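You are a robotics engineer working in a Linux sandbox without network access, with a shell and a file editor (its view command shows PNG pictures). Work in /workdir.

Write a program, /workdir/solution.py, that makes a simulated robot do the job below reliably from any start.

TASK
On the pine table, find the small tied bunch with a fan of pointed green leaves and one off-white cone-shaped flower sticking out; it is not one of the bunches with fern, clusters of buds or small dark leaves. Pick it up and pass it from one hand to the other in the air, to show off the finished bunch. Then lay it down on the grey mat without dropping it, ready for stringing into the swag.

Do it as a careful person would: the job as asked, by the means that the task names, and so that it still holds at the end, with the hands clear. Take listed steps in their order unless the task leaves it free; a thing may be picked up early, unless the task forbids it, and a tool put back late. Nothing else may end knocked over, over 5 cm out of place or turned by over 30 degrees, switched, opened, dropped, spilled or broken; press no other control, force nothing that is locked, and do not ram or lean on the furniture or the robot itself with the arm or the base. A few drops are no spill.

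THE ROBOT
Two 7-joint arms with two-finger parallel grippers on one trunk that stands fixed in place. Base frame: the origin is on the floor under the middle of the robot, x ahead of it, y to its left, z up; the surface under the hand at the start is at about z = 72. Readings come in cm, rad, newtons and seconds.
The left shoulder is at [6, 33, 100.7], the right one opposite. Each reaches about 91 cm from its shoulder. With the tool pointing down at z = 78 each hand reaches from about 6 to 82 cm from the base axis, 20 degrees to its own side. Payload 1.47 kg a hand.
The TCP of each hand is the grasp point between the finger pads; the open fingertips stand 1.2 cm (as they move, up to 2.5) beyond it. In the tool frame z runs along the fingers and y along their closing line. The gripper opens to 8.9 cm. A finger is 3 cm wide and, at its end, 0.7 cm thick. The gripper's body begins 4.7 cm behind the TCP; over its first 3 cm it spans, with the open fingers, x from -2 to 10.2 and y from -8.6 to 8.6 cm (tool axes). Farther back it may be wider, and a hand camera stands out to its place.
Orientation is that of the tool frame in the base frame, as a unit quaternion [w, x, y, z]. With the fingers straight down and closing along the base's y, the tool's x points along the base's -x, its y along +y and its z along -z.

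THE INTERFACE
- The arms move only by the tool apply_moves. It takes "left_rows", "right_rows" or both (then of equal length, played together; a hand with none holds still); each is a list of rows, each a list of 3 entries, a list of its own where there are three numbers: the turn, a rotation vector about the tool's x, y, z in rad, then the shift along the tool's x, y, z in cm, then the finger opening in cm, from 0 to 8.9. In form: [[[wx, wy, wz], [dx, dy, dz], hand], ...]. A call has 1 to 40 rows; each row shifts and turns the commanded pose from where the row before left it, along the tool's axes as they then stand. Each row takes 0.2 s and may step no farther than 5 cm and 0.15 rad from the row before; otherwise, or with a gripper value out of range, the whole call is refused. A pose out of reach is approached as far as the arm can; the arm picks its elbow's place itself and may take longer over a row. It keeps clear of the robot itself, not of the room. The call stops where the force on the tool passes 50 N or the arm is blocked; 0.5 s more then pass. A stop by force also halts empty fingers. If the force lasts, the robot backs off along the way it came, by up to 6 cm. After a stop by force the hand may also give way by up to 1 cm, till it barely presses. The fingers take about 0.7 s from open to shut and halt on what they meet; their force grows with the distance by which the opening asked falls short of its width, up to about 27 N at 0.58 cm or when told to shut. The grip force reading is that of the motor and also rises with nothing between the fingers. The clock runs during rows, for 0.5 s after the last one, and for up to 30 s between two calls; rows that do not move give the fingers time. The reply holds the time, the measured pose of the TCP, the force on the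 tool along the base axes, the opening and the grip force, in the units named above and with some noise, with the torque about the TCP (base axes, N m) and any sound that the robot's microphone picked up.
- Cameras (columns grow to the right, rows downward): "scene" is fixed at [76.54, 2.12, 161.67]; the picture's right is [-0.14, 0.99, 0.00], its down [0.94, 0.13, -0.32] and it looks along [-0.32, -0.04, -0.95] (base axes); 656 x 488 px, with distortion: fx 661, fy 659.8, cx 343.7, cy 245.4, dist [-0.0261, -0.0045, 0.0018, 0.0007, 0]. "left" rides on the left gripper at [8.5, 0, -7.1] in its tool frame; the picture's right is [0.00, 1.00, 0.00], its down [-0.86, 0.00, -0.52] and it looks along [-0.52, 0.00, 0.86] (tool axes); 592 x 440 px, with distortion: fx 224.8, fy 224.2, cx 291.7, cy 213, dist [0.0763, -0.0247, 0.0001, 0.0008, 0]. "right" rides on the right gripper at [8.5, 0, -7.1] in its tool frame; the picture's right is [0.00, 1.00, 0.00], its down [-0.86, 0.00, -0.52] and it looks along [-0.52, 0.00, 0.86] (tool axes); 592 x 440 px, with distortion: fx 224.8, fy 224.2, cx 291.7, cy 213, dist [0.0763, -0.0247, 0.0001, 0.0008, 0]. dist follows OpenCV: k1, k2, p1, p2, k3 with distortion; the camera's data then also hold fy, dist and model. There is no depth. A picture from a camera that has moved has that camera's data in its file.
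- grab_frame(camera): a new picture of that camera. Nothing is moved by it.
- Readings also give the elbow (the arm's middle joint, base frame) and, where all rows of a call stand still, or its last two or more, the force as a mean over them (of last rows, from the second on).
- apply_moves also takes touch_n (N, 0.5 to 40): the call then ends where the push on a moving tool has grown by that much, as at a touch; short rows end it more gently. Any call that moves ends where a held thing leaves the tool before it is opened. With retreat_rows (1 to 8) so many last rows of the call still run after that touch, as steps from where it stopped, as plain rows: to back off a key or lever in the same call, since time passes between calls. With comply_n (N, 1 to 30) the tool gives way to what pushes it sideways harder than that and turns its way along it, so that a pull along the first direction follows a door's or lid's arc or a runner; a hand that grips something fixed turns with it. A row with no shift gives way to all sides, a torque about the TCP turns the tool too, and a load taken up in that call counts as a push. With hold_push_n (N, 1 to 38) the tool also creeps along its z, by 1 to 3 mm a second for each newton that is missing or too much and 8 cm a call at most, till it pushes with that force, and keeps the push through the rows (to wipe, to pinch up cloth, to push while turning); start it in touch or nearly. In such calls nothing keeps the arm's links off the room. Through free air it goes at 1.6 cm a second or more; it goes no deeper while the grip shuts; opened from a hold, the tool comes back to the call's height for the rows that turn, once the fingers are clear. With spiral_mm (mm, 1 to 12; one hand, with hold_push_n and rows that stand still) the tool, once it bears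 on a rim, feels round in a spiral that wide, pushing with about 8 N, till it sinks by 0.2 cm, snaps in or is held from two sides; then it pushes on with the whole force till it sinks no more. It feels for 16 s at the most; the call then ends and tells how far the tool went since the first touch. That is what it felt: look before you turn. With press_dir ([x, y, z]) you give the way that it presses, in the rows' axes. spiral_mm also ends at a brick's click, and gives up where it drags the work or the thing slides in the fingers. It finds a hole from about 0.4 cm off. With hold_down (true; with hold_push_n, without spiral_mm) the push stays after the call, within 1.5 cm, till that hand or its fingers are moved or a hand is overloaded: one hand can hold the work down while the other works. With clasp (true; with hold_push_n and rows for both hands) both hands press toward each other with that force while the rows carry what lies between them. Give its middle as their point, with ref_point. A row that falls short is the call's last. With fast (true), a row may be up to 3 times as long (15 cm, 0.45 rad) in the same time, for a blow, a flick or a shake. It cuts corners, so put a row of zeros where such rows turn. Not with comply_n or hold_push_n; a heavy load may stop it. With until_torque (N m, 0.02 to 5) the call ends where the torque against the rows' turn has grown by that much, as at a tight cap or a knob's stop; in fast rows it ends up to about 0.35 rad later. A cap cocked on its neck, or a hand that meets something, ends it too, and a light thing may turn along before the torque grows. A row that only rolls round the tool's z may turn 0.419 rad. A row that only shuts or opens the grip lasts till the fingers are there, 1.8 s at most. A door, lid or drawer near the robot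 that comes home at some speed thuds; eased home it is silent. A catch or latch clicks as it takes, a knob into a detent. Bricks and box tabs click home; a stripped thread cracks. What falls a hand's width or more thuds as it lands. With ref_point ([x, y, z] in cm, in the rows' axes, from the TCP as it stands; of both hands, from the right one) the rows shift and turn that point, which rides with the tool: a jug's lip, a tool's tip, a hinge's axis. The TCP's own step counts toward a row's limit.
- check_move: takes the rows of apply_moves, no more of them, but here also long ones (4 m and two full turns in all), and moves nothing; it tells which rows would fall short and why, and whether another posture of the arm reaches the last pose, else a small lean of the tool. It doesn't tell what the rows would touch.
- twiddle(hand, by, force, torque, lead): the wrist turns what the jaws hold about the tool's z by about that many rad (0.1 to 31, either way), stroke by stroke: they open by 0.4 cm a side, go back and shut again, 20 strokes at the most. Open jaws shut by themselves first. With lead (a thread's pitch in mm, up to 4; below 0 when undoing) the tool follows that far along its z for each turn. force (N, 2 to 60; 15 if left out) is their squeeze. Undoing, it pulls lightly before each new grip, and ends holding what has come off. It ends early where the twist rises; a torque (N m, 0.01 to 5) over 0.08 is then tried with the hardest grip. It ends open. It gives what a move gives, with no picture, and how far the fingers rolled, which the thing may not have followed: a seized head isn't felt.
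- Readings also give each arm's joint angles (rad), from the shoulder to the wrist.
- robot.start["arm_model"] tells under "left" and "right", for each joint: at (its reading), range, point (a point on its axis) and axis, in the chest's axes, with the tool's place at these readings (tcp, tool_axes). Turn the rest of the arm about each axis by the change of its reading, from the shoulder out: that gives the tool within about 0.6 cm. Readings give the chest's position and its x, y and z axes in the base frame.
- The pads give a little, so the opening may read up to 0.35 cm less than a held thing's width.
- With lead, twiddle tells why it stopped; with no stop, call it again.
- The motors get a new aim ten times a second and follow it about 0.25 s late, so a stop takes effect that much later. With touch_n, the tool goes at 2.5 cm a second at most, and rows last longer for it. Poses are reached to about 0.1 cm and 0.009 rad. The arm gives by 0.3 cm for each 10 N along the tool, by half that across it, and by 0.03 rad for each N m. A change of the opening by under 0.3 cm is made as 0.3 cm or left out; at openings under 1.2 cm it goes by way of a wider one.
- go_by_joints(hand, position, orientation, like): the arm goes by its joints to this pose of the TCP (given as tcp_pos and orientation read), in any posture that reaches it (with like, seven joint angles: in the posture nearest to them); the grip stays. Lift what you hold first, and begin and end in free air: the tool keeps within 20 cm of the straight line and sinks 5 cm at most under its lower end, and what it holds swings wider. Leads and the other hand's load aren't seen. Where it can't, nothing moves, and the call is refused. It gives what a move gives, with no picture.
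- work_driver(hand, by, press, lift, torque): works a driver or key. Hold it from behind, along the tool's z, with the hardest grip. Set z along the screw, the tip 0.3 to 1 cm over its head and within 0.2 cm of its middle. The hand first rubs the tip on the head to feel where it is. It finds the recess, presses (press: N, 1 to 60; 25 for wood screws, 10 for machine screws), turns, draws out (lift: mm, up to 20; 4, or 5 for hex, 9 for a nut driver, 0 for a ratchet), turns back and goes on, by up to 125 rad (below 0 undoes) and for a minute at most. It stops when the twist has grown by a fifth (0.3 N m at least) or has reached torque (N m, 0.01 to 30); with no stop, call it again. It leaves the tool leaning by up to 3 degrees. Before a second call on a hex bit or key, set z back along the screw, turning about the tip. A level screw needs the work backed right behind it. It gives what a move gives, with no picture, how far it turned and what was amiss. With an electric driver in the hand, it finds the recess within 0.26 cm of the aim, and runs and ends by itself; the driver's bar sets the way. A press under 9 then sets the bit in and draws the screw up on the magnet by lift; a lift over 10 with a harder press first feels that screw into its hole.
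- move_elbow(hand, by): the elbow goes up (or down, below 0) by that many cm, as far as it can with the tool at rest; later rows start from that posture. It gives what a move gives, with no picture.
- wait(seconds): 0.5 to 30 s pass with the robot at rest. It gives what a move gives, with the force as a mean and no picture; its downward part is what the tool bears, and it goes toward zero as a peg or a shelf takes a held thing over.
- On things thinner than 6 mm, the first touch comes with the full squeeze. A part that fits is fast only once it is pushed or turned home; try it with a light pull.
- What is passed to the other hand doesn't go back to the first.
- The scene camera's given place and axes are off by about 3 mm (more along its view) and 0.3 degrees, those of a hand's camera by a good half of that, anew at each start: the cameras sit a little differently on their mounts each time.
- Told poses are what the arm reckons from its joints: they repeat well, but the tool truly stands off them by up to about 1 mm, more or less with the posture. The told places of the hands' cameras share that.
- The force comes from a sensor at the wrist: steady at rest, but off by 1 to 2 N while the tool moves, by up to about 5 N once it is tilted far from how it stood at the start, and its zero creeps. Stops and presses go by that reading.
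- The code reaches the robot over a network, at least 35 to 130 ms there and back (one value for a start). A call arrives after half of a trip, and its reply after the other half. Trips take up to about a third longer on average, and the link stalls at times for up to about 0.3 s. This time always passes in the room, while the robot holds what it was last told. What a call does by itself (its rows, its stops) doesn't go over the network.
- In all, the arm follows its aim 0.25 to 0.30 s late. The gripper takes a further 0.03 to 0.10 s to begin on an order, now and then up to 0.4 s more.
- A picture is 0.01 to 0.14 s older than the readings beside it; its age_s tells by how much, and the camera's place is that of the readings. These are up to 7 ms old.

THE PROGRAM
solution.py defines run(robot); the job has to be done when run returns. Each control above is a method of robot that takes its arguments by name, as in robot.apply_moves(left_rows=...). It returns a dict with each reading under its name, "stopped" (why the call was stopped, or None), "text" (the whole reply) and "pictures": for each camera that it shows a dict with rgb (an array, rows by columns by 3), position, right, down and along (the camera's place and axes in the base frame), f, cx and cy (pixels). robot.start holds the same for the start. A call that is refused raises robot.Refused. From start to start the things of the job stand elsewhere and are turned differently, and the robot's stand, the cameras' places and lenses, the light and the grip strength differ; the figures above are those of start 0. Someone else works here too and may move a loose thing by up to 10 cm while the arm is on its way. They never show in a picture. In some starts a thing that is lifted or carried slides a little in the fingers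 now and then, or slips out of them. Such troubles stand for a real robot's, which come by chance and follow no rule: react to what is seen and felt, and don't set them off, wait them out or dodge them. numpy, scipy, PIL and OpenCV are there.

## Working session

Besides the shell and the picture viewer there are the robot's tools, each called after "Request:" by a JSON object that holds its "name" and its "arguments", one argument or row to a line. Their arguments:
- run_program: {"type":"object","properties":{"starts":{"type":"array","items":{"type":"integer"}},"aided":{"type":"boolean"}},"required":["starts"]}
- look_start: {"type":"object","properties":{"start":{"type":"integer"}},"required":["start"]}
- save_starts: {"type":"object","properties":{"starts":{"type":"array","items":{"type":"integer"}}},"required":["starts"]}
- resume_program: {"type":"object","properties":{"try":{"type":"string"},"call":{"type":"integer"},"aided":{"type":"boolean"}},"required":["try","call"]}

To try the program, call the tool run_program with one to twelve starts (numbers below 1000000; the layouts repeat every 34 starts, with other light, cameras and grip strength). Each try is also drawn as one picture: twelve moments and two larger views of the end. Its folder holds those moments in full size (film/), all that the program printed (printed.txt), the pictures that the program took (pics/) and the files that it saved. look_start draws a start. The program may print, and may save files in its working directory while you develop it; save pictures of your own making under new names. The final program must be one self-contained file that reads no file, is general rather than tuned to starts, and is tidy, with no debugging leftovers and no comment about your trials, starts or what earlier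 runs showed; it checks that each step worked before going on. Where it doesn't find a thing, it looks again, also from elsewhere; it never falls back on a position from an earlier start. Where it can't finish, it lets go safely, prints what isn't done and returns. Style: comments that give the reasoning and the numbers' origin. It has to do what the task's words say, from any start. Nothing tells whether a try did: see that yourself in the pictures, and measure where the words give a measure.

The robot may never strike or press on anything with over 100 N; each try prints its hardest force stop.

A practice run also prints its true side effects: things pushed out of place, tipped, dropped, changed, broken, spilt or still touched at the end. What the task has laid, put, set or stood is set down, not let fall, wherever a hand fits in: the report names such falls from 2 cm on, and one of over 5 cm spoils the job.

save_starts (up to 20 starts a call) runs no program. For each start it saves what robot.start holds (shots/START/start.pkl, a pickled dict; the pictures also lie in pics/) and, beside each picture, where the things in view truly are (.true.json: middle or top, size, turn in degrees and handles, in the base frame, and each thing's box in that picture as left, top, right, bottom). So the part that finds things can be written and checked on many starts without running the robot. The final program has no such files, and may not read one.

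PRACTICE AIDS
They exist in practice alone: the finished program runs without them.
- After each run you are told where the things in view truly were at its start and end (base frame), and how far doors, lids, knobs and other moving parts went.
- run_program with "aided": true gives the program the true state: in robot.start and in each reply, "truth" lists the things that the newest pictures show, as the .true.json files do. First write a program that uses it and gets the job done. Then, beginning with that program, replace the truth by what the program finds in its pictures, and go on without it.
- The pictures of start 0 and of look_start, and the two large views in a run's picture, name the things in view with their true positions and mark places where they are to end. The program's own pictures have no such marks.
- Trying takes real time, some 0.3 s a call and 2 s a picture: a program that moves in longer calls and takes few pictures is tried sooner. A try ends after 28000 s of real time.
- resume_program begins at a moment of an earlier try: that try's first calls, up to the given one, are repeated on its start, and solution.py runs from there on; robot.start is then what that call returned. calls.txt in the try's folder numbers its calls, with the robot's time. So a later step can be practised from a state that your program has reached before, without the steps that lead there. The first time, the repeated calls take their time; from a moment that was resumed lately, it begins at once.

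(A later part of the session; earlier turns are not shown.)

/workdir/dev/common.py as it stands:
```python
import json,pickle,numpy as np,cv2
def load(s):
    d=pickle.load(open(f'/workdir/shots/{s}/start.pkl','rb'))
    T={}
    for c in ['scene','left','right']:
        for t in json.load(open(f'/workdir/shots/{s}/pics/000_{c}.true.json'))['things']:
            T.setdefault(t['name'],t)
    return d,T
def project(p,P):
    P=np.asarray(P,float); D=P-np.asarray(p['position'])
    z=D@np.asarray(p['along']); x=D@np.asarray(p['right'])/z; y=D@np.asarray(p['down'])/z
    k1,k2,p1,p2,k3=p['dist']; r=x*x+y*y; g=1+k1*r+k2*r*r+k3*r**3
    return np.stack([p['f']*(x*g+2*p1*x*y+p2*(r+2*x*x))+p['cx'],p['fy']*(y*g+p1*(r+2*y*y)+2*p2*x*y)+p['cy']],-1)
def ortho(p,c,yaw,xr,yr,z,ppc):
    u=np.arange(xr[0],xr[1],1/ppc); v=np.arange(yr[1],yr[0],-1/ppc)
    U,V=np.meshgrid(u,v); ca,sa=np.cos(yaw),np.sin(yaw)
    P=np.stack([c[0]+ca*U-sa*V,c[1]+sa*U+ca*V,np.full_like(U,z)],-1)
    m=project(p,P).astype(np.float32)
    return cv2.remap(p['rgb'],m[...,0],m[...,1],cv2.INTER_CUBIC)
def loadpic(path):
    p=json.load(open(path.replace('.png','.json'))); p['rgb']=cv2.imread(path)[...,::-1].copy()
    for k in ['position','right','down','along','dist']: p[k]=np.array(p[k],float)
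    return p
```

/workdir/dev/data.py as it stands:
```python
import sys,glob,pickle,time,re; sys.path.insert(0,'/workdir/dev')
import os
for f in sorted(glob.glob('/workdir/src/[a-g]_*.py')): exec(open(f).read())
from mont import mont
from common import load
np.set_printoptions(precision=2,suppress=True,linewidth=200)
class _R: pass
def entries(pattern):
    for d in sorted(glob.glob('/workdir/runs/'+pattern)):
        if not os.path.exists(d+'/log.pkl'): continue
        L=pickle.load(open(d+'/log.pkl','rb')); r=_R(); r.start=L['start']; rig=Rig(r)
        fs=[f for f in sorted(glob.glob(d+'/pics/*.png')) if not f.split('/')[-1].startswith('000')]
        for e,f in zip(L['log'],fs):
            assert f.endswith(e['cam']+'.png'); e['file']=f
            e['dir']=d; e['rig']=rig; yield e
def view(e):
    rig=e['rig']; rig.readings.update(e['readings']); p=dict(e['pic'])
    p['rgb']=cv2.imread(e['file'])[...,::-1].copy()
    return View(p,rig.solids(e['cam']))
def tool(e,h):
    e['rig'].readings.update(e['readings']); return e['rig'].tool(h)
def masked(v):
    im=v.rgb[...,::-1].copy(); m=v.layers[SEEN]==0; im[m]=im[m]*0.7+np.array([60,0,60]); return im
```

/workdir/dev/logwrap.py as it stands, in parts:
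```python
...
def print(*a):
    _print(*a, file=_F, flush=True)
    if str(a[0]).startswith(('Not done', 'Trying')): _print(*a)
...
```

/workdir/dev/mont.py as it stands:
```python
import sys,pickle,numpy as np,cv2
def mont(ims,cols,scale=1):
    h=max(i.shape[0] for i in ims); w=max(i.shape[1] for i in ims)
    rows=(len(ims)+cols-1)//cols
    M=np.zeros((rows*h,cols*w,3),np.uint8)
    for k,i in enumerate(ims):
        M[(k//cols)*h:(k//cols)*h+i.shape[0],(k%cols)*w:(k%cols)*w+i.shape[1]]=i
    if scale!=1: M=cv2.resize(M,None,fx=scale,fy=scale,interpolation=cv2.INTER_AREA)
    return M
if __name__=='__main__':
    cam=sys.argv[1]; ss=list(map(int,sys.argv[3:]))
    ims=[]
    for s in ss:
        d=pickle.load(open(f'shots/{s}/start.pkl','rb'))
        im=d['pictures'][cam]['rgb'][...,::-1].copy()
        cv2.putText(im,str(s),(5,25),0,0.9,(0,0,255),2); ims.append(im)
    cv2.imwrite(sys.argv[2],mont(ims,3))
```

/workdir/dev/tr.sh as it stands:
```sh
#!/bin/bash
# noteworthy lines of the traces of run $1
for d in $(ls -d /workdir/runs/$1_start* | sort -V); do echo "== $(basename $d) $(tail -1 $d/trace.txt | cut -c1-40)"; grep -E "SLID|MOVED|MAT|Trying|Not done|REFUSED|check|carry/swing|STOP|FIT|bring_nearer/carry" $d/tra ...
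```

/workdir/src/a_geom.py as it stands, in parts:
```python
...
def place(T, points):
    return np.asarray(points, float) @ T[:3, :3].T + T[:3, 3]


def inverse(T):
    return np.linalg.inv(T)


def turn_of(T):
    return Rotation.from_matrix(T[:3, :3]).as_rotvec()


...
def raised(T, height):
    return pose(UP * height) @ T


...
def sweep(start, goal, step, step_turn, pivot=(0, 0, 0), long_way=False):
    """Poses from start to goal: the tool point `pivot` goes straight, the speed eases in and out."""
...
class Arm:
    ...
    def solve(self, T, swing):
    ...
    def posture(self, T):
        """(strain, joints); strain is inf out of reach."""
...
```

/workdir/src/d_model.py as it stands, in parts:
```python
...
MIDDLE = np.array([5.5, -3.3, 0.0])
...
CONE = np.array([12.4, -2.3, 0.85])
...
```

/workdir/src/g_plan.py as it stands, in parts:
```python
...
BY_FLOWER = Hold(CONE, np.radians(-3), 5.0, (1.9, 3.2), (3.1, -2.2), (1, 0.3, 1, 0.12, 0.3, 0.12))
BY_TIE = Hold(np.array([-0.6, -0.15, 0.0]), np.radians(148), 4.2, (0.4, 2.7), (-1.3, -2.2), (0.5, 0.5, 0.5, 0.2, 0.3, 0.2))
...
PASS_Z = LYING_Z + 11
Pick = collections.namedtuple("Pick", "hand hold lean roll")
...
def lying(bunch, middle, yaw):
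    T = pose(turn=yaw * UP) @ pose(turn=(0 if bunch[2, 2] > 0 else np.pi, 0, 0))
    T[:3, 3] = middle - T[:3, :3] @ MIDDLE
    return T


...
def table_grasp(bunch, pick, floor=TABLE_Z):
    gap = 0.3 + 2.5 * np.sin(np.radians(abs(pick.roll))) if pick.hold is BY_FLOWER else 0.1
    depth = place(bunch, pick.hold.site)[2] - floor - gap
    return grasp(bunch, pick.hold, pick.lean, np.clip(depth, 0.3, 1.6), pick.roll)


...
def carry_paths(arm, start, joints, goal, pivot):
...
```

Request:
{"name": "run_program", "arguments": {
  "starts": [4,5,7,10,12,18],
  "aided": true
}}

```text
start 4: the program ran to its end; ended at 69 s after 51 calls; force stops 0; side effects: none; picture: runs/010_start4/film.png
truly, at the start (base frame, cm): white hop bunch middle [70.6, -24.6, 72.5], turned -93.0 degrees; silicone glue mat middle [58.0, 22.6, 72.6], turned 135.0 degrees; short piece of twine middle [54.7, -3.7, 72.1]; dark eucalyptus bunch middle [70.3, 28.5, 73.4], turned 135.0 degrees; willow leaf spray of the white hop bunch middle [65.6, -27.9, 72.9], turned to -0.6 degrees (shut 0.0, open 30.0); dark eucalyptus spray of the dark eucalyptus bunch middle [73.7, 31.6, 73.6], turned to -2.0 degrees (shut 0.0, open 30.0); main spray of the white hop bunch middle [65.6, -27.1, 72.5], turned to 1.4 degrees (shut 0.0, open 30.0); short fern sprig middle [70.7, 0.0, 72.2], turned 135.0 degrees; white hop spray of the white hop bunch middle [68.1, -33.3, 73.0], turned to -1.0 degrees (shut 0.0, open 30.0); main spray of the dark eucalyptus bunch middle [75.8, 34.0, 72.9], turned to -0.0 degrees (shut 0.0, open 30.0); bead fern bunch middle [81.7, 19.8, 72.6], turned 135.0 degrees; white bud spray of the bead fern bunch middle [85.0, 24.6, 73.9], turned to -4.5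 degrees (shut 0.0, open 30.0); bead fern spray of the bead fern bunch middle [87.4, 23.0, 73.1], turned to -3.1 degrees (shut 0.0, open 30.0); twine offcut middle [81.6, -3.1, 72.1]; main spray of the bead fern bunch middle [89.5, 24.1, 72.6], turned to 1.1 degrees (shut 0.0, open 30.0)
truly, at the end (base frame, cm): white hop bunch middle [58.2, 26.5, 73.4], turned -83.0 degrees; silicone glue mat middle [58.1, 22.6, 72.6], turned 135.0 degrees; willow leaf spray of the white hop bunch middle [53.8, 22.4, 73.6], turned to 0.1 degrees (shut 0.0, open 30.0); main spray of the white hop bunch middle [53.7, 23.1, 73.0], turned to 0.4 degrees (shut 0.0, open 30.0); white hop spray of the white hop bunch middle [57.3, 17.5, 73.7], turned to -1.0 degrees (shut 0.0, open 30.0); dark eucalyptus bunch middle [70.4, 28.4, 73.4], turned 135.0 degrees; dark eucalyptus spray of the dark eucalyptus bunch middle [73.7, 31.6, 73.6], turned to -2.0 degrees (shut 0.0, open 30.0)
truly, parts that move: willow leaf spray of the white hop bunch turns from 0 (shut) to 30 (open) degrees: -0.6 at the start, -2.3 to 0.1 on the way, 0.1 at the end; dark eucalyptus spray of the dark eucalyptus bunch turns from 0 (shut) to 30 (open) degrees: -2 at the start, -2 to -2 on the way, -2 at the end; main spray of the white hop bunch turns from 0 (shut) to 30 (open) degrees: 1.4 at the start, -1.3 to 1.4 on the way, 0.4 at the end; white hop spray of the white hop bunch turns from 0 (shut) to 30 (open) degrees: -1 at the start, -2.5 to 2.5 on the way, -1 at the end; main spray of the dark eucalyptus bunch turns from 0 (shut) to 30 (open) degrees: -0 at the start, -0.1 to -0 on the way, -0 at the end; white bud spray of the bead fern bunch turns from 0 (shut) to 30 (open) degrees: -4.5 at the start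, -4.5 to -4.5 on the way, -4.5 at the end; bead fern spray of the bead fern bunch turns from 0 (shut) to 30 (open) degrees: -3.1 at the start, -3.1 to -3.1 on the way, -3.1 at the end; main spray of the bead fern bunch turns from 0 (shut) to 30 (open) degrees: 1.1 at the start, 1.1 to 1.1 on the way, 1.1 at the end

start 5: the program ran to its end; ended at 151 s after 104 calls; force stops 0; side effects: none; picture: runs/010_start5/film.png
truly, at the start (base frame, cm): white hop bunch middle [71.3, -22.8, 72.5], turned -23.0 degrees; silicone glue mat middle [58.0, 8.5, 72.6], turned 135.0 degrees; dark eucalyptus bunch middle [70.3, 14.4, 73.4], turned 135.0 degrees; dark eucalyptus spray of the dark eucalyptus bunch middle [73.7, 17.5, 73.6], turned to -2.0 degrees (shut 0.0, open 30.0); short piece of twine middle [54.7, -17.9, 72.1]; main spray of the dark eucalyptus bunch middle [75.8, 19.9, 72.9], turned to -0.0 degrees (shut 0.0, open 30.0); bead fern bunch middle [81.7, 5.7, 72.6], turned 135.0 degrees; white bud spray of the bead fern bunch middle [85.0, 10.4, 73.9], turned to -4.5 degrees (shut 0.0, open 30.0); short fern sprig middle [70.7, -14.2, 72.2], turned 135.0 degrees; bead fern spray of the bead fern bunch middle [87.4, 8.8, 73.1], turned to -3.1 degrees (shut 0.0, open 30.0)
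truly, at the end (base frame, cm): white hop bunch middle [58.1, 12.6, 73.4], turned -84.0 degrees; silicone glue mat middle [58.1, 8.4, 72.6], turned 135.0 degrees; short piece of twine middle [54.8, -17.8, 72.1]
truly, parts that move: dark eucalyptus spray of the dark eucalyptus bunch turns from 0 (shut) to 30 (open) degrees: -2 at the start, -2 to -2 on the way, -2 at the end; main spray of the dark eucalyptus bunch turns from 0 (shut) to 30 (open) degrees: -0 at the start, -0.1 to -0 on the way, -0 at the end; white bud spray of the bead fern bunch turns from 0 (shut) to 30 (open) degrees: -4.5 at the start, -4.5 to -4.5 on the way, -4.5 at the end; bead fern spray of the bead fern bunch turns from 0 (shut) to 30 (open) degrees: -3.1 at the start, -3.1 to -3.1 on the way, -3.1 at the end; white hop spray of the white hop bunch turns from 0 (shut) to 30 (open) degrees: -1.1 at the start, -2.5 to 2 on the way, -0.9 at the end; willow leaf spray of the white hop bunch turns from 0 (shut) to 30 (open) degrees: 0.1 at the start, -2.3 to 0.2 on the way, -0.1 at the end; main spray of the white hop bunch turns from 0 (shut) to 30 (open) degrees: 0.4 at the start, -1.3 to 1 on the way, 0.4 at the end; nippers handle turns from 0 (shut) to 10 (open) degrees: -0 at the start, -0 to -0 on the way, -0 at the end
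Trying again: the bunch slipped out of the fingers

start 7: the program ran to its end; ended at 118 s after 79 calls; force stops 0; side effects: none; picture: runs/010_start7/film.png
truly, at the start (base frame, cm): white hop bunch middle [24.5, -48.9, 72.5], turned 115.0 degrees; silicone glue mat middle [52.1, -20.0, 72.6], turned 90.0 degrees; dark eucalyptus bunch middle [64.9, -24.6, 73.4], turned 90.0 degrees; dark eucalyptus spray of the dark eucalyptus bunch middle [69.5, -24.7, 73.6], turned to -2.0 degrees (shut 0.0, open 30.0); green florist wire middle [23.8, -98.0, 72.1]; wire nippers middle [38.8, -75.0, 72.5], turned 63.0 degrees; main spray of the dark eucalyptus bunch middle [72.7, -24.5, 72.9], turned to -0.0 degrees (shut 0.0, open 30.0); twine tie middle [29.1, -98.4, 72.1]; nippers handle middle [40.9, -77.0, 72.6], turned to -0.0 degrees (shut 0.0, open 10.0); short piece of twine middle [31.1, -36.3, 72.1]; willow leaf spray of the white hop bunch middle [27.3, -43.6, 73.0], turned to 0.0 degrees (shut 0.0, open 30.0); main spray of the white hop bunch middle [27.7, -44.3, 72.4], turned to 0.7 degrees (shut 0.0, open 30.0); white hop spray of the white hop bunch middle [22.4, -40.1, 73.1], turned to -1.3 degrees (shut 0.0, open 30.0)
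truly, at the end (base frame, cm): white hop bunch middle [50.3, -15.7, 73.1], turned -39.0 degrees; silicone glue mat middle [52.1, -20.0, 72.6], turned 90.0 degrees; wire nippers middle [38.8, -75.0, 72.5], turned 63.0 degrees; nippers handle middle [40.9, -77.0, 72.6], turned to -0.0 degrees (shut 0.0, open 10.0); twine offcut middle [50.5, -54.9, 72.1]; short fern sprig middle [45.0, -45.0, 72.2], turned 90.0 degrees; short piece of twine middle [31.1, -36.3, 72.1]; snowberry bunch middle [59.8, -67.9, 73.0], turned 90.0 degrees; white bud spray of the snowberry bunch middle [62.2, -70.8, 73.9], turned to 0.5 degrees (shut 0.0, open 30.0); second white bud spray of the snowberry bunch middle [63.6, -68.6, 74.3], turned to -3.8 degrees (shut 0.0, open 30.0); leaf rosette bunch middle [50.2, -81.0, 73.1], turned 90.0 degrees
truly, parts that move: dark eucalyptus spray of the dark eucalyptus bunch turns from 0 (shut) to 30 (open) degrees: -2 at the start, -2 to -2 on the way, -2 at the end; main spray of the dark eucalyptus bunch turns from 0 (shut) to 30 (open) degrees: -0 at the start, -0 to -0 on the way, -0 at the end; nippers handle turns from 0 (shut) to 10 (open) degrees: -0 at the start, -0 to -0 on the way, -0 at the end; willow leaf spray of the white hop bunch turns from 0 (shut) to 30 (open) degrees: 0 at the start, -2.3 to 0.7 on the way, -0 at the end; main spray of the white hop bunch turns from 0 (shut) to 30 (open) degrees: 0.7 at the start, -1.3 to 0.8 on the way, 0.4 at the end; white hop spray of the white hop bunch turns from 0 (shut) to 30 (open) degrees: -1.3 at the start, -2.5 to 2 on the way, -1 at the end; white bud spray of the bead fern bunch turns from 0 (shut) to 30 (open) degrees: -4.5 at the start, -4.5 to -4.5 on the way, -4.5 at the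 end; bead fern spray of the bead fern bunch turns from 0 (shut) to 30 (open) degrees: -3.1 at the start, -3.1 to -3.1 on the way, -3.1 at the end

start 10: the program ran to its end; ended at 107 s after 73 calls; force stops 0; side effects: none; picture: runs/010_start10/film.png
truly, at the start (base frame, cm): white hop bunch middle [72.0, -17.4, 72.5], turned 42.0 degrees; silicone glue mat middle [61.6, 19.1, 72.6], turned 135.0 degrees; dark eucalyptus bunch middle [73.9, 25.0, 73.4], turned 135.0 degrees; dark eucalyptus spray of the dark eucalyptus bunch middle [77.2, 28.1, 73.6], turned to -2.0 degrees (shut 0.0, open 30.0); main spray of the dark eucalyptus bunch middle [79.3, 30.5, 72.9], turned to -0.0 degrees (shut 0.0, open 30.0); short piece of twine middle [58.3, -7.3, 72.1]; bead fern bunch middle [85.2, 16.3, 72.6], turned 135.0 degrees; short fern sprig middle [74.3, -3.5, 72.2], turned 135.0 degrees; white bud spray of the bead fern bunch middle [88.5, 21.0, 73.9], turned to -4.5 degrees (shut 0.0, open 30.0)
truly, at the end (base frame, cm): white hop bunch middle [61.6, 23.5, 73.4], turned -80.0 degrees; silicone glue mat middle [61.6, 19.1, 72.6], turned 135.0 degrees; main spray of the white hop bunch middle [57.4, 19.9, 73.0], turned to 0.5 degrees (shut 0.0, open 30.0); willow leaf spray of the white hop bunch middle [57.5, 19.2, 73.6], turned to 0.1 degrees (shut 0.0, open 30.0)
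truly, parts that move: dark eucalyptus spray of the dark eucalyptus bunch turns from 0 (shut) to 30 (open) degrees: -2 at the start, -2 to -2 on the way, -2 at the end; main spray of the dark eucalyptus bunch turns from 0 (shut) to 30 (open) degrees: -0 at the start, -0.1 to -0 on the way, -0 at the end; white bud spray of the bead fern bunch turns from 0 (shut) to 30 (open) degrees: -4.5 at the start, -4.5 to -4.5 on the way, -4.5 at the end; white hop spray of the white hop bunch turns from 0 (shut) to 30 (open) degrees: -1.1 at the start, -2.5 to 2 on the way, -1 at the end; willow leaf spray of the white hop bunch turns from 0 (shut) to 30 (open) degrees: 0.1 at the start, -2.3 to 0.1 on the way, 0.1 at the end; main spray of the white hop bunch turns from 0 (shut) to 30 (open) degrees: 0.4 at the start, -1.3 to 0.5 on the way, 0.5 at the end; second white bud spray of the snowberry bunch turns from 0 (shut) to 30 (open) degrees: -3.8 at the start, -3.8 to -3.8 on the way, -3.8 at the end; nippers handle turns from 0 (shut) to 10 (open) degrees: -0 at the start, -0 to -0 on the way, -0 at the end

start 12: the program ran to its end; ended at 69 s after 56 calls; force stops 0; side effects: none; picture: runs/010_start12/film.png
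truly, at the start (base frame, cm): white hop bunch middle [40.4, 6.1, 72.5], turned 3.0 degrees; silicone glue mat middle [54.5, 26.2, 72.6], turned 135.0 degrees; white hop spray of the white hop bunch middle [49.3, 4.7, 73.2], turned to -0.7 degrees (shut 0.0, open 30.0); willow leaf spray of the white hop bunch middle [44.2, 1.6, 73.0], turned to -0.4 degrees (shut 0.0, open 30.0); short piece of twine middle [51.2, -0.2, 72.1]; main spray of the white hop bunch middle [43.5, 1.5, 72.5], turned to 0.5 degrees (shut 0.0, open 30.0); short fern sprig middle [67.2, 3.5, 72.2], turned 135.0 degrees; dark eucalyptus bunch middle [66.8, 32.0, 73.4], turned 135.0 degrees; dark eucalyptus spray of the dark eucalyptus bunch middle [70.1, 35.2, 73.6], turned to -2.0 degrees (shut 0.0, open 30.0); main spray of the dark eucalyptus bunch middle [72.3, 37.6, 72.9], turned to -0.0 degrees (shut 0.0, open 30.0); twine offcut middle [78.1, 0.4, 72.1]; white bud spray of the bead fern bunch middle [81.5, 28.1, 73.9], turned to -4.5 degrees (shut 0.0, open 30.0); bead fern bunch middle [78.2, 23.3, 72.6], turned 135.0 degrees; bead fern spray of the bead fern bunch middle [83.9, 26.5, 73.1], turned to -3.1 degrees (shut 0.0, open 30.0); main spray of the bead fern bunch middle [86.0, 27.6, 72.6], turned to 1.1 degrees (shut 0.0, open 30.0)
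truly, at the end (base frame, cm): white hop bunch middle [54.5, 30.6, 73.4], turned -81.0 degrees; silicone glue mat middle [54.6, 26.1, 72.6], turned 135.0 degrees; willow leaf spray of the white hop bunch middle [50.4, 26.3, 73.6], turned to 0.1 degrees (shut 0.0, open 30.0); main spray of the white hop bunch middle [50.2, 27.0, 73.0], turned to 0.4 degrees (shut 0.0, open 30.0); white hop spray of the white hop bunch middle [53.9, 21.5, 73.7], turned to -1.1 degrees (shut 0.0, open 30.0); dark eucalyptus bunch middle [66.9, 32.0, 73.4], turned 135.0 degrees; dark eucalyptus spray of the dark eucalyptus bunch middle [70.2, 35.1, 73.6], turned to -2.0 degrees (shut 0.0, open 30.0); main spray of the dark eucalyptus bunch middle [72.3, 37.6, 72.9], turned to -0.0 degrees (shut 0.0, open 30.0)
truly, parts that move: white hop spray of the white hop bunch turns from 0 (shut) to 30 (open) degrees: -0.7 at the start, -2.5 to 2 on the way, -1.1 at the end; willow leaf spray of the white hop bunch turns from 0 (shut) to 30 (open) degrees: -0.4 at the start, -2.3 to 0.1 on the way, 0.1 at the end; main spray of the white hop bunch turns from 0 (shut) to 30 (open) degrees: 0.5 at the start, -3.9 to 0.5 on the way, 0.4 at the end; dark eucalyptus spray of the dark eucalyptus bunch turns from 0 (shut) to 30 (open) degrees: -2 at the start, -2 to -2 on the way, -2 at the end; main spray of the dark eucalyptus bunch turns from 0 (shut) to 30 (open) degrees: -0 at the start, -0.1 to -0 on the way, -0 at the end; white bud spray of the bead fern bunch turns from 0 (shut) to 30 (open) degrees: -4.5 at the start, -4.5 to -4.5 on the way, -4.5 at the end; bead fern spray of the bead fern bunch turns from 0 (shut) to 30 (open) degrees: -3.1 at the start, -3.1 to -3.1 on the way, -3.1 at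 the end; main spray of the bead fern bunch turns from 0 (shut) to 30 (open) degrees: 1.1 at the start, 1.1 to 1.1 on the way, 1.1 at the end

start 18: the program ran to its end; ended at 349 s after 274 calls; force stops 0; side effects: none; picture: runs/010_start18/film.png
truly, at the start (base frame, cm): white hop bunch middle [87.1, -24.7, 72.5], turned 133.0 degrees; silicone glue mat middle [65.1, 15.6, 72.6], turned 135.0 degrees; short piece of twine middle [61.8, -10.8, 72.1]; dark eucalyptus bunch middle [77.4, 21.4, 73.4], turned 135.0 degrees; dark eucalyptus spray of the dark eucalyptus bunch middle [80.7, 24.5, 73.6], turned to -2.0 degrees (shut 0.0, open 30.0); main spray of the dark eucalyptus bunch middle [82.9, 27.0, 72.9], turned to -0.0 degrees (shut 0.0, open 30.0); short fern sprig middle [77.8, -7.1, 72.2], turned 135.0 degrees; bead fern bunch middle [88.8, 12.7, 72.6], turned 135.0 degrees
truly, at the end (base frame, cm): white hop bunch middle [88.3, -24.2, 72.5], turned 135.0 degrees; silicone glue mat middle [65.1, 15.6, 72.6], turned 135.0 degrees; white hop spray of the white hop bunch middle [83.4, -16.5, 73.2], turned to -0.8 degrees (shut 0.0, open 30.0); short fern sprig middle [77.8, -7.1, 72.2], turned 135.0 degrees; willow leaf spray of the white hop bunch middle [89.2, -18.3, 73.0], turned to 0.0 degrees (shut 0.0, open 30.0); twine offcut middle [88.7, -10.2, 72.1]; main spray of the white hop bunch middle [89.7, -18.8, 72.4], turned to 0.6 degrees (shut 0.0, open 30.0); short piece of twine middle [61.8, -10.8, 72.1]; snowberry bunch middle [104.4, -12.9, 73.0], turned 135.0 degrees; wire nippers middle [94.6, -32.7, 72.5], turned 108.0 degrees; nippers handle middle [97.5, -32.6, 72.6], turned to -0.0 degrees (shut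 0.0, open 10.0); second white bud spray of the snowberry bunch middle [107.6, -10.7, 74.3], turned to -3.8 degrees (shut 0.0, open 30.0); white bud spray of the snowberry bunch middle [108.1, -13.2, 73.9], turned to 0.5 degrees (shut 0.0, open 30.0); bead fern bunch middle [88.8, 12.7, 72.6], turned 135.0 degrees; main spray of the snowberry bunch middle [111.6, -13.0, 72.8], turned to 0.4 degrees (shut 0.0, open 30.0); leaf rosette of the leaf rosette bunch middle [110.1, -28.2, 74.9], turned to -1.0 degrees (shut 0.0, open 30.0)
truly, parts that move: dark eucalyptus spray of the dark eucalyptus bunch turns from 0 (shut) to 30 (open) degrees: -2 at the start, -2 to -2 on the way, -2 at the end; main spray of the dark eucalyptus bunch turns from 0 (shut) to 30 (open) degrees: -0 at the start, -0 to -0 on the way, -0 at the end; white hop spray of the white hop bunch turns from 0 (shut) to 30 (open) degrees: -1.1 at the start, -1.1 to 2 on the way, -0.8 at the end; willow leaf spray of the white hop bunch turns from 0 (shut) to 30 (open) degrees: 0.1 at the start, -2.3 to 0.2 on the way, 0 at the end; main spray of the white hop bunch turns from 0 (shut) to 30 (open) degrees: 0.4 at the start, -1.2 to 0.6 on the way, 0.6 at the end; nippers handle turns from 0 (shut) to 10 (open) degrees: -0 at the start, -0 to -0 on the way, -0 at the end; second white bud spray of the snowberry bunch turns from 0 (shut) to 30 (open) degrees: -3.8 at the start, -3.8 to -3.8 on the way, -3.8 at the end; white bud spray of the snowberry bunch turns from 0 (shut) to 30 (open) degrees: 0.5 at the start, 0.5 to 0.5 on the way, 0.5 at the end
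Trying again: the arm found no way with the bunch
Trying again: the arm found no way with the bunch
Trying again: the arm found no way with the bunch
Trying again: the arm found no way with the bunch
Trying again: the arm found no way with the bunch
Trying again: the arm found no way with the bunch
Trying again: the arm found no way with the bunch
Trying again: the arm found no way with the bunch
Trying again: the arm found no way with the bunch
Trying again: the arm found no way with the bunch
Not done: too many tries failed
```

```bash
cd /workdir && dev/tr.sh 010 | head -60; sed -n 1,60p runs/010_start5/trace.txt | cut -c1-180
```

```text
== 010_start4 Done: the bunch was passed from hand to 
 24  42.7 l pass_over/receive/close_on/grip    [58.37 14.91 85.16] op 2.25/2.60 SLID d[-0.03  0.09 -0.03] rpy[-0. -1. -2.]
== 010_start5 Done: the bunch was passed from hand to 
 12  27.0 r bring_nearer/carry                 [ 71.71 -34.4   79.12] op 8.90/2.69
 17  34.6 r bring_nearer/set_down/move         [ 71.74 -34.36  75.25] op 8.90/2.62 SLID d[ 0.    0.04 -0.01] rpy[1. 2. 0.]
 45  77.4 l pass_over/receive/close_on/grip    [58.09  6.77 85.21] op 2.18/2.62 SLID d[ 0.07 -0.04 -0.32] rpy[ 1. -1. -1.]
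 46  78.2 r pass_over/grip                     [58.24 -6.82 86.  ] op 0.00/3.46 STOP the held thing left the tool; the commanded pose i
Trying again: the bunch slipped out of the fingers
== 010_start7 Done: the bunch was passed from hand to 
 12  26.4 r bring_nearer/carry                 [ 37.31 -36.61  79.53] op 8.89/2.52
     find_bunch n=3 q=[0.42, 0.38] FIT none
 52  88.3 l pass_over/receive/close_on/grip    [ 45.99 -13.5   84.82] op 2.24/2.65 SLID d[ 0.11  0.1  -0.17] rpy[ 0. -4. -3.]
== 010_start10 Done: the bunch was passed from hand to 
 12  26.7 r bring_nearer/carry                 [ 70.17 -15.85  79.22] op 8.88/2.64
 46  79.2 l pass_over/receive/close_on/grip    [62.05 14.6  84.6 ] op 2.23/2.59 SLID d[-0.02 -0.08  0.01] rpy[-0. -1. -1.]
== 010_start12 Done: the bunch was passed from hand to 
 24  40.4 l pass_over/receive/close_on/grip    [57.74 14.98 84.77] op 2.20/2.64 SLID d[-0.01 -0.07 -0.15] rpy[-0.  0. -1.]
     fit_held n=3 q=[0.71] tie [0.11 0.02 0.23] cone [ 0.31  1.94 -0.45] rot [-3.  3.  8.] FIT off
== 010_start18 Not done: too many tries failed
   REFUSED go_by_joints it found no way there; nothing moved
Trying again: the arm found no way with the bunch
   REFUSED go_by_joints it found no way there; nothing moved
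Trying again: the arm found no way with the bunch
   REFUSED go_by_joints it found no way there; nothing moved
Trying again: the arm found no way with the bunch
   REFUSED go_by_joints it found no way there; nothing moved
Trying again: the arm found no way with the bunch
   REFUSED go_by_joints it found no way there; nothing moved
Trying again: the arm found no way with the bunch
   REFUSED go_by_joints it found no way there; nothing moved
Trying again: the arm found no way with the bunch
149 204.6 r let_go/set_down/move               [ 80.32 -13.95  75.7 ] op 8.89/2.68 SLID d[-0.02 -0.    0.01] rpy[0. 2. 0.]
   REFUSED go_by_joints it found no way there; nothing moved
Trying again: the arm found no way with the bunch
   REFUSED go_by_joints it found no way there; nothing moved
Trying again: the arm found no way with the bunch
   REFUSED go_by_joints it found no way there; nothing moved
Trying again: the arm found no way with the bunch
225 302.5 r let_go/set_down/move               [ 80.88 -14.07  75.67] op 8.89/2.73 SLID d[ 0.05  0.08 -0.01] rpy[0. 2. 0.]
227 304.8 r let_go/set_down/move               [ 80.91 -14.06  75.66] op 8.89/2.73 SLID d[ 0.07 -0.08 -0.  ] rpy[0. 2. 0.]
   REFUSED go_by_joints it found no way there; nothing moved
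Trying again: the arm found no way with the bunch
Not done: too many tries failed
     find_bunch n=3 q=[0.8, 0.66] 
  1   7.3 l pick_up/stand_aside/travel/swing   [ 42.69  42.92 103.7 ] op 8.90/8.90
  2   8.4 r pick_up/grip                       [ 33.29 -20.65  94.75] op 8.90/8.90
  3  12.7 r pick_up/travel/swing               [ 81.73 -29.83  87.14] op 8.90/8.90
     fit_lying n=1 q=[0.89] tie [ 0.13 -0.09  0.13] cone [ 0.14 -0.05  0.03] rot [-0.  0.  0.]
  5  14.6 r pick_up/move                       [ 81.25 -29.66  80.18] op 8.90/8.90
     fit_lying n=1 q=[0.89] tie [ 0.1  -0.09  0.15] cone [ 0.12 -0.02  0.03] rot [-0.  1.  0.]
  7  16.4 r pick_up/take/move                  [ 81.35 -29.68  78.66] op 8.90/4.99
  8  19.4 r pick_up/take/move                  [ 81.23 -29.66  75.05] op 8.90/4.99
  9  20.9 r pick_up/take/close_on/grip         [ 81.23 -29.63  75.07] op 8.90/2.69
 10  22.8 r pick_up/take/move                  [ 81.24 -29.67  79.1 ] op 8.90/2.69
 12  27.0 r bring_nearer/carry                 [ 71.71 -34.4   79.12] op 8.90/2.69
 13  28.0 r bring_nearer/set_down/move         [ 71.72 -34.41  76.97] op 8.90/2.69
 14  31.4 r bring_nearer/set_down/move         [ 71.8  -34.37  75.07] op 8.90/2.62 SLID d[-0.02  0.01  0.18] rpy[-1. -1.  0.] STOP the force on the tool changed by as much as was a
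 15  32.3 r bring_nearer/set_down/move         [ 71.76 -34.38  75.26] op 8.90/2.62
 16  33.8 r bring_nearer/set_down/move         [ 71.78 -34.37  75.04] op 8.90/2.62 STOP the force on the tool changed by as much as was as
 17  34.6 r bring_nearer/set_down/move         [ 71.74 -34.36  75.25] op 8.90/2.62 SLID d[ 0.    0.04 -0.01] rpy[1. 2. 0.]
 18  35.9 r bring_nearer/set_down/grip         [ 71.74 -34.39  75.29] op 8.90/3.87
 19  38.0 r bring_nearer/set_down/move         [ 71.72 -34.41  78.3 ] op 8.90/3.87
 20  39.7 r bring_nearer/set_down/move         [ 71.65 -34.42  87.3 ] op 8.90/3.87
     find_bunch n=3 q=[0.84, 0.58] tie [0.13 0.23 0.02] cone [ 0.07 -0.06  0.16] rot [-0. -1. -1.]
 24  43.4 r pick_up/grip                       [ 71.67 -34.4   87.27] op 8.90/8.90
 25  45.5 r pick_up/travel/swing               [ 71.5  -35.29  87.03] op 8.90/8.90
     fit_lying n=1 q=[0.9] tie [0.13 0.1  0.03] cone [0.12 0.07 0.16] rot [-0. -1. -0.]
 27  48.2 r pick_up/move                       [ 71.49 -35.46  79.98] op 8.90/8.90
     fit_lying n=1 q=[0.88] tie [0.03 0.18 0.04] cone [-0.01  0.04  0.16] rot [-0. -0. -1.]
 29  50.1 r pick_up/take/move                  [ 71.56 -35.27  78.46] op 8.90/4.99
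 30  52.9 r pick_up/take/move                  [ 71.58 -35.28  74.99] op 8.90/4.99
 31  54.2 r pick_up/take/close_on/grip         [ 71.58 -35.29  74.99] op 8.90/2.59
 32  56.1 r pick_up/take/move                  [ 71.48 -35.3   78.98] op 8.90/2.59
 34  59.8 r pass_over/carry                    [58.26 -6.82 86.05] op 8.90/2.59
 35  60.9 l pass_over/receive/grip             [ 42.69  42.88 103.7 ] op 8.90/2.59
 36  63.5 l pass_over/receive/travel/swing     [61.04 13.3  98.29] op 8.90/2.59
 37  66.2 l pass_over/receive/move             [63.89  4.59 95.77] op 8.90/2.59
 39  68.6 l pass_over/receive/move             [52.77  9.18 95.79] op 8.90/2.59
     fit_held n=2 q=[0.88] tie [-0.11  0.    0.51] cone [-0.1  -0.03  0.13] rot [ 1.  2. -0.]
 41  70.7 l pass_over/receive/move             [58.6   7.63 90.14] op 8.90/2.59
     fit_held n=1 q=[0.84] tie [ 0.25 -0.2   0.45] cone [0.31 0.02 0.06] rot [3. 1. 1.]
     fit_held n=3 q=[0.85] tie [ 0.05 -0.02  0.56] cone [ 0.06 -0.09 -0.03] rot [ 1.  2. -0.]
 43  72.8 l pass_over/receive/move             [58.33  7.18 88.7 ] op 4.16/2.62
 44  75.3 l pass_over/receive/move             [58.08  6.72 85.29] op 4.16/2.59
 45  77.4 l pass_over/receive/close_on/grip    [58.09  6.77 85.21] op 2.18/2.62 SLID d[ 0.07 -0.04 -0.32] rpy[ 1. -1. -1.]
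 46  78.2 r pass_over/grip                     [58.24 -6.82 86.  ] op 0.00/3.46 STOP the held thing left the tool; the commanded pose i
 47  79.5 r pass_over/grip                     [58.26 -6.84 86.01] op 0.00/5.44
Trying again: the bunch slipped out of the fingers
 48  81.5 l let_go/move                        [58.16  6.71 91.99] op 0.00/5.44
 49  83.2 l let_go/grip                        [58.16  6.71 91.99] op 8.90/5.44
 50  84.9 r let_go/move                        [58.26 -6.82 92.03] op 8.90/5.44
 51  86.4 r let_go/grip                        [58.26 -6.82 92.02] op 8.90/8.83
     find_bunch n=3 q=[0.87, 0.68] tie [ 0.14 -0.05  0.03] cone [ 0.14 -0.05  0.08] rot [-0. -0. -0.]
 55  90.7 l pick_up/stand_aside/travel/swing   [ 42.71  42.83 103.79] op 8.90/8.83
 56  91.8 r pick_up/grip                       [58.26 -6.81 92.02] op 8.90/8.83
 57  93.2 r pick_up/travel/swing               [60.46 -9.85 86.97] op 8.90/8.83
     fit_lying n=1 q=[0.9] tie [0.26 0.05 0.17] cone [0.25 0.   0.16] rot [ 1. -0. -0.]
 59  95.0 r pick_up/move                       [ 60.64 -10.06  79.97] op 8.90/8.83
     fit_lying n=1 q=[0.87] tie [0.16 0.2  0.16] cone [ 0.11 -0.06  0.17] rot [ 0. -0. -1.]
 61  96.9 r pick_up/take/move                  [60.47 -9.79 78.52] op 8.90/4.96
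 62  99.8 r pick_up/take/move                  [60.4  -9.86 74.99] op 8.90/4.96
 63 101.3 r pick_up/take/close_on/grip         [60.46 -9.92 75.03] op 8.90/2.59
 64 103.2 r pick_up/take/move                  [60.48 -9.87 79.09] op 8.90/2.59
```

```bash
cd /workdir && sed -n 1,32p runs/010_start18/trace.txt | cut -c1-300; grep -h "fit_\|find_b" runs/010_start{4,7,10,12}/trace.txt | cut -c1-150
```

```text
     find_bunch n=3 q=[0.76, 0.58] 
  1   8.1 l pick_up/stand_aside/travel/swing   [ 43.99  33.01 103.75] op 8.89/8.89
  2   9.1 r pick_up/grip                       [ 42.81 -17.53 100.82] op 8.89/8.89
  3  11.4 r pick_up/travel/swing               [ 80.57 -14.11  87.53] op 8.89/8.89
     fit_lying n=1 q=[0.9] tie [-0.01  0.1  -0.07] cone [-0.02  0.   -0.05] rot [ 0. -0. -0.]
  5  13.2 r pick_up/move                       [ 80.01 -14.31  80.5 ] op 8.89/8.89
     fit_lying n=1 q=[0.85] tie [ 0.01  0.27 -0.09] cone [-0.05 -0.05 -0.06] rot [ 0. -0. -1.]
  7  14.8 r pick_up/take/move                  [ 80.07 -14.11  79.02] op 8.89/4.99
  8  17.6 r pick_up/take/move                  [ 80.08 -14.25  75.53] op 8.89/4.99
  9  19.1 r pick_up/take/close_on/grip         [ 80.08 -14.26  75.54] op 8.89/2.68
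 10  20.8 r pick_up/take/move                  [ 80.03 -14.26  79.55] op 8.89/2.68
 11  22.7 l pass_over/stand_aside/travel/swing [ 38.84  52.06 103.67] op 8.89/2.68
 12  24.5 r pass_over/carry/move               [ 80.04 -14.25  86.62] op 8.89/2.68
   REFUSED go_by_joints it found no way there; nothing moved
Trying again: the arm found no way with the bunch
 14  25.7 r let_go/carry                       [ 80.11 -14.28  80.62] op 8.89/2.68
 15  27.3 r let_go/set_down/move               [ 80.12 -14.24  77.52] op 8.89/2.68
 16  30.5 r let_go/set_down/move               [ 80.21 -14.28  75.52] op 8.89/2.68 SLID d[-0.1  -0.04 -0.08] rpy[-0. -3.  0.] STOP the force on the tool changed by as much as was as
 17  31.3 r let_go/set_down/move               [ 80.16 -14.27  75.71] op 8.89/2.68
 18  32.8 r let_go/set_down/move               [ 80.2  -14.28  75.53] op 8.89/2.68 STOP the force on the tool changed by as much as was as
 19  33.6 r let_go/set_down/move               [ 80.2  -14.28  75.72] op 8.89/2.68
 20  35.2 r let_go/set_down/grip               [ 80.22 -14.27  75.83] op 8.89/3.93
 21  37.2 r let_go/set_down/move               [ 80.16 -14.29  78.75] op 8.89/3.93
 22  38.8 r let_go/set_down/move               [ 80.13 -14.27  87.74] op 8.89/3.93
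 23  39.8 l let_go/grip                        [ 38.86  51.97 103.68] op 8.89/3.93
 24  41.4 r let_go/move                        [ 80.2  -14.32  92.04] op 8.89/3.93
 25  42.8 r let_go/grip                        [ 80.19 -14.34  92.03] op 8.89/8.89
     find_bunch n=3 q=[0.82, 0.58] tie [ 0.01  0.02 -0.03] cone [-0.    0.04  0.16] rot [-0. -1.  0.]
 29  46.0 r pick_up/grip                       [ 80.19 -14.34  92.03] op 8.89/8.89
 30  47.8 r pick_up/travel/swing               [ 80.06 -14.23  87.63] op 8.89/8.89
     fit_lying n=1 q=[0.89] tie [ 0.03  0.08 -0.05] cone [0.01 0.02 0.15] rot [ 0. -1. -0.]
 32  50.2 r pick_up/move                       [ 80.1  -14.19  80.39] op 8.89/8.89
     find_bunch n=3 q=[0.81, 0.6] tie [-0.04 -0.59 -0.07] cone [-0.04 -0.44  0.29] rot [-0. -2.  1.]
     fit_lying n=1 q=[0.88] tie [ 0.25 -0.   -0.08] cone [ 0.19 -0.16  0.26] rot [-0. -1. -1.]
     fit_lying n=1 q=[0.86] tie [ 0.24  0.06 -0.12] cone [ 0.17 -0.19  0.23] rot [-0. -1. -1.]
     fit_held n=2 q=[0.88] tie [0.06 0.29 0.18] cone [ 0.04  0.06 -0.09] rot [-1.  1. -1.]
     fit_held n=1 q=[0.85] tie [0.3  0.13 0.12] cone [ 0.31  0.08 -0.08] rot [ 1.  1. -0.]
     fit_held n=3 q=[0.87] tie [0.12 0.28 0.26] cone [ 0.1   0.06 -0.13] rot [ 0.  2. -1.]
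     fit_held n=3 q=[0.74] tie [-0.14  0.28  0.5 ] cone [-0.18 -0.04  0.25] rot [ 1.  1. -1.]
     fit_held n=3 q=[0.74] tie [-0.04  0.28  0.42] cone [-0.12 -0.15  0.5 ] rot [ 2. -1. -2.]
     find_bunch n=3 q=[0.82, 0.66] tie [-0.11  0.06 -0.21] cone [-0.18 -0.2   0.03] rot [-2. -1. -1.]
     find_bunch n=3 q=[0.85, 0.67] tie [-0.12  0.28 -0.01] cone [-0.1   0.46  0.12] rot [ 0. -1.  1.]
     fit_lying n=1 q=[0.9] tie [0.15 0.12 0.01] cone [0.16 0.17 0.12] rot [ 0. -1.  0.]
     fit_lying n=1 q=[0.88] tie [0.19 0.06 0.01] cone [0.19 0.08 0.11] rot [ 0. -1.  0.]
     find_bunch n=3 q=[0.42, 0.38] FIT none
     find_bunch n=6 q=[0.83, 0.55] tie [-0.05  0.18 -0.03] cone [-0.06  0.14 -0.03] rot [ 0. -0. -0.]
     fit_lying n=1 q=[0.89] tie [ 0.16  0.3  -0.07] cone [ 0.15  0.22 -0.02] rot [ 0. -0. -0.]
     fit_lying n=1 q=[0.88] tie [ 0.02  0.29 -0.11] cone [ 0.01  0.22 -0.02] rot [ 0. -0. -0.]
     fit_held n=2 q=[0.89] tie [0.19 0.29 0.02] cone [ 0.16  0.11 -0.14] rot [-1.  1. -1.]
     fit_held n=1 q=[0.86] tie [0.39 0.14 0.08] cone [ 0.41  0.15 -0.28] rot [1. 1. 0.]
     fit_held n=3 q=[0.88] tie [0.25 0.26 0.14] cone [ 0.24  0.12 -0.22] rot [ 0.  2. -1.]
     fit_held n=3 q=[0.73] tie [0.1  0.17 0.27] cone [ 0.07 -0.02  0.08] rot [ 0.  1. -1.]
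     fit_held n=3 q=[0.79] tie [0.19 0.   0.21] cone [ 0.19 -0.15 -0.68] rot [-2.  4. -1.]
     find_bunch n=3 q=[0.76, 0.64] 
     find_bunch n=3 q=[0.79, 0.63] 
     fit_lying n=1 q=[0.9] tie [0.19 0.22 0.05] cone [0.2  0.3  0.02] rot [0. 0. 0.]
     fit_lying n=1 q=[0.89] tie [0.24 0.25 0.04] cone [0.25 0.27 0.02] rot [0. 0. 0.]
     find_bunch n=3 q=[0.86, 0.58] tie [0.33 0.28 0.  ] cone [0.3  0.16 0.18] rot [-0. -1. -1.]
     fit_lying n=1 q=[0.91] tie [ 0.3   0.23 -0.01] cone [0.27 0.2  0.19] rot [-0. -1. -0.]
     fit_lying n=1 q=[0.89] tie [ 0.22  0.13 -0.03] cone [0.21 0.2  0.19] rot [-0. -1.  0.]
     fit_held n=2 q=[0.89] tie [ 0.3   0.18 -0.06] cone [ 0.29  0.13 -0.05] rot [-1.  0. -0.]
     fit_held n=1 q=[0.85] tie [ 0.53  0.01 -0.07] cone [ 0.55  0.14 -0.11] rot [ 1. -0.  1.]
     fit_held n=3 q=[0.88] tie [0.36 0.16 0.04] cone [ 0.37  0.12 -0.14] rot [ 0.  1. -0.]
     fit_held n=3 q=[0.67] tie [0.33 0.04 0.15] cone [ 0.22 -0.5   0.23] rot [ 0. -0. -2.]
     fit_held n=3 q=[0.75] tie [0.4  0.17 0.14] cone [ 0.19 -0.86  0.04] rot [ 4. -0. -4.]
     find_bunch n=3 q=[0.78, 0.66] 
     find_bunch n=3 q=[0.83, 0.66] tie [ 0.11 -0.28 -0.03] cone [ 0.12 -0.16  0.17] rot [ 0. -1.  1.]
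     fit_lying n=1 q=[0.89] tie [ 0.49  0.17 -0.01] cone [0.46 0.05 0.2 ] rot [ 0. -1. -0.]
     fit_lying n=1 q=[0.86] tie [ 0.65  0.2  -0.04] cone [ 0.58 -0.06  0.19] rot [ 0. -1. -1.]
     fit_held n=2 q=[0.89] tie [ 0.2  -0.23  0.04] cone [ 0.22 -0.18 -0.04] rot [-0.  0.  0.]
     fit_held n=1 q=[0.85] tie [ 0.36 -0.26 -0.16] cone [ 0.38 -0.21 -0.32] rot [1. 1. 0.]
     fit_held n=3 q=[0.87] tie [ 0.25 -0.19 -0.06] cone [ 0.25 -0.29 -0.31] rot [-0.  1. -0.]
     fit_held n=3 q=[0.71] tie [0.11 0.02 0.23] cone [ 0.31  1.94 -0.45] rot [-3.  3.  8.] FIT off
     fit_held n=3 q=[0.74] tie [0.41 0.17 0.31] cone [0.39 0.01 0.06] rot [ 5.  0. -0.]
     fit_held n=3 q=[0.76] tie [0.45 0.24 0.28] cone [ 0.31 -0.55 -0.04] rot [ 5.  0. -3.]
     find_bunch n=3 q=[0.85, 0.67] tie [ 0.62  0.09 -0.45] cone [ 0.52 -0.2   0.14] rot [-2. -2. -1.]
```

```bash
cd /workdir && cat > dev/t5.py <<'E'
exec(open('/workdir/dev/data.py').read())
def err(B,T,P): return (place(B,P)-place(T,P))@T[:3,:3]
def rot(B,T): return np.degrees(turn_of(inverse(T)@B))
E=[e for pat in sys.argv[1:] for e in entries(pat)]
for i,e in enumerate(E):
    if 'receive' in e['who'] and 'receive' not in E[i-1]['who'] and e['true'] is not None:
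        T=e['true']; g=tool(e,e['holder'])@e['held']
        print(e['dir'][-11:],'prior tie',err(g,T,BY_TIE.site),'cone',err(g,T,CONE),'rot',rot(g,T),e['now'])
E
python dev/t5.py '00[89]_*' '010_*'; ls runs/010_start5/pics | sed -n 10,20p
```

```text
/008_start0 prior tie [0.12 0.07 0.08] cone [0.07 0.12 0.75] rot [-0.64 -2.82  0.16] [2.0, -2.3, -1.2]
/008_start3 prior tie [ 0.07 -0.02 -0.05] cone [0.02 0.06 0.66] rot [-0.62 -3.02  0.33] [2.0, -2.2, -1.2]
/009_start1 prior tie [0.03 0.09 0.04] cone [-0.02  0.16  0.75] rot [-0.79 -3.    0.25] [2.0, -2.3, -1.2]
009_start11 prior tie [ 0.06  0.05 -0.06] cone [0.   0.05 0.6 ] rot [-0.53 -2.85 -0.05] [1.9, -2.2, -1.2]
/009_start2 prior tie [ 0.07  0.1  -0.03] cone [0.01 0.04 0.53] rot [-0.21 -2.45 -0.28] [2.0, -2.3, -1.3]
010_start10 prior tie [ 0.18  0.18 -0.02] cone [0.1  0.13 0.76] rot [-0.51 -3.4  -0.26] [2.0, -2.2, -1.2]
010_start12 prior tie [0.73 0.22 0.  ] cone [0.63 0.04 0.76] rot [-0.   -3.32 -0.8 ] [1.9, -2.2, -1.2]
/010_start4 prior tie [ 0.24  0.16 -0.18] cone [0.12 0.04 0.77] rot [-0.9  -4.04 -0.59] [2.0, -2.2, -1.2]
/010_start5 prior tie [ 0.08  0.2  -0.03] cone [-0.    0.02  0.53] rot [-0.09 -2.45 -0.79] [1.9, -2.2, -1.2]
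/010_start5 prior tie [0.09 0.25 0.07] cone [0.01 0.16 0.71] rot [-0.08 -2.82 -0.41] [1.9, -2.2, -1.2]
/010_start7 prior tie [ 0.02  0.37 -0.05] cone [-0.07  0.13  0.57] rot [ 0.04 -2.75 -1.07] [1.9, -2.2, -1.2]
008_right.png
027_scene.json
027_scene.png
028_left.json
028_left.png
029_right.json
029_right.png
033_right.json
033_right.png
035_right.json
035_right.png
```

```bash
cd /workdir && cat > dev/t6.py <<'E'
exec(open('/workdir/dev/data.py').read())
E=list(entries('010_start18')); e=E[1]; rig=e['rig']; rig.readings.update(e['readings']); A=rig.arms; B=e['true']
p=Pick('right',BY_FLOWER,18,-10); G=table_grasp(B,p); held=inverse(G)@B; G=raised(G,4)
print(e['readings']['right_joint angles'],A['right'].solve(G,0),A['right'].low,A['right'].high)
H=lying(B,np.array([60,8,PASS_Z]),np.radians(-80)); goal=H@inverse(held)
print(A['right'].posture(goal))
for lw in (False,True):
    path=sweep(G,goal,3.2,0.13,place(held,MIDDLE),lw)
    for s in path[1::3]: print(lw,s[:3,3],A['right'].solve(s,0))
print([len(p) for p in carry_paths(A['right'],G,e['readings']['right_joint angles'],goal,place(held,MIDDLE))])
E
python dev/t6.py; sed -n 13,16p runs/010_start18/calls.txt | cut -c1-200
```

```text
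[0.304, 1.068, -0.005, 0.965, -0.304, 0.85, -1.756] [ 0.3   1.08  0.    0.97 -0.31  0.83 -1.76] [-3.05 -2.02 -3.05 -0.05 -3.05 -1.66 -3.05] [3.05 2.06 3.05 3.16 3.05 3.11 3.05]
(np.float64(0.0008182633898156102), array([0.43, 0.83, 0.  , 1.14, 0.37, 1.26, 1.77]))
False [ 78.16 -13.6   79.87] [ 0.3   0.97  0.    1.17 -0.29  0.71 -1.87]
False [ 73.44 -12.28  80.92] [ 0.31  0.76  0.    1.53 -0.13  0.5  -2.34]
False [ 69.78 -11.08  81.97] [ 0.32  0.65  0.    1.7   0.15  0.45 -2.94]
False [67.14 -9.6  83.02] [0.33 0.59 0.   1.73 0.37 0.54 2.8 ]
False [65.34 -7.48 84.07] [0.34 0.6  0.   1.66 0.45 0.72 2.4 ]
False [64.09 -4.44 85.12] [0.36 0.66 0.   1.5  0.43 0.94 2.1 ]
False [62.99 -0.36 86.17] [0.41 0.78 0.   1.25 0.39 1.18 1.85]
True [ 79.65 -12.52  79.76] [ 0.34  1.14  0.    0.85 -0.33  0.94 -1.6 ]
True [79.24 -8.18 80.49] None
True [79.26 -4.81 81.21] None
True [79.33 -2.49 81.94] None
True [79.04 -1.17 82.66] None
True [78.05 -0.63 83.38] None
True [76.11 -0.57 84.11] None
True [73.12 -0.58 84.83] None
True [69.12 -0.27 85.56] None
True [64.32  0.71 86.28] [0.41 0.97 0.   0.89 0.34 1.41 1.68]
[]
13 24.7 s check_move
14 25.7 s apply_moves
15 27.3 s apply_moves
16 30.5 s apply_moves
```

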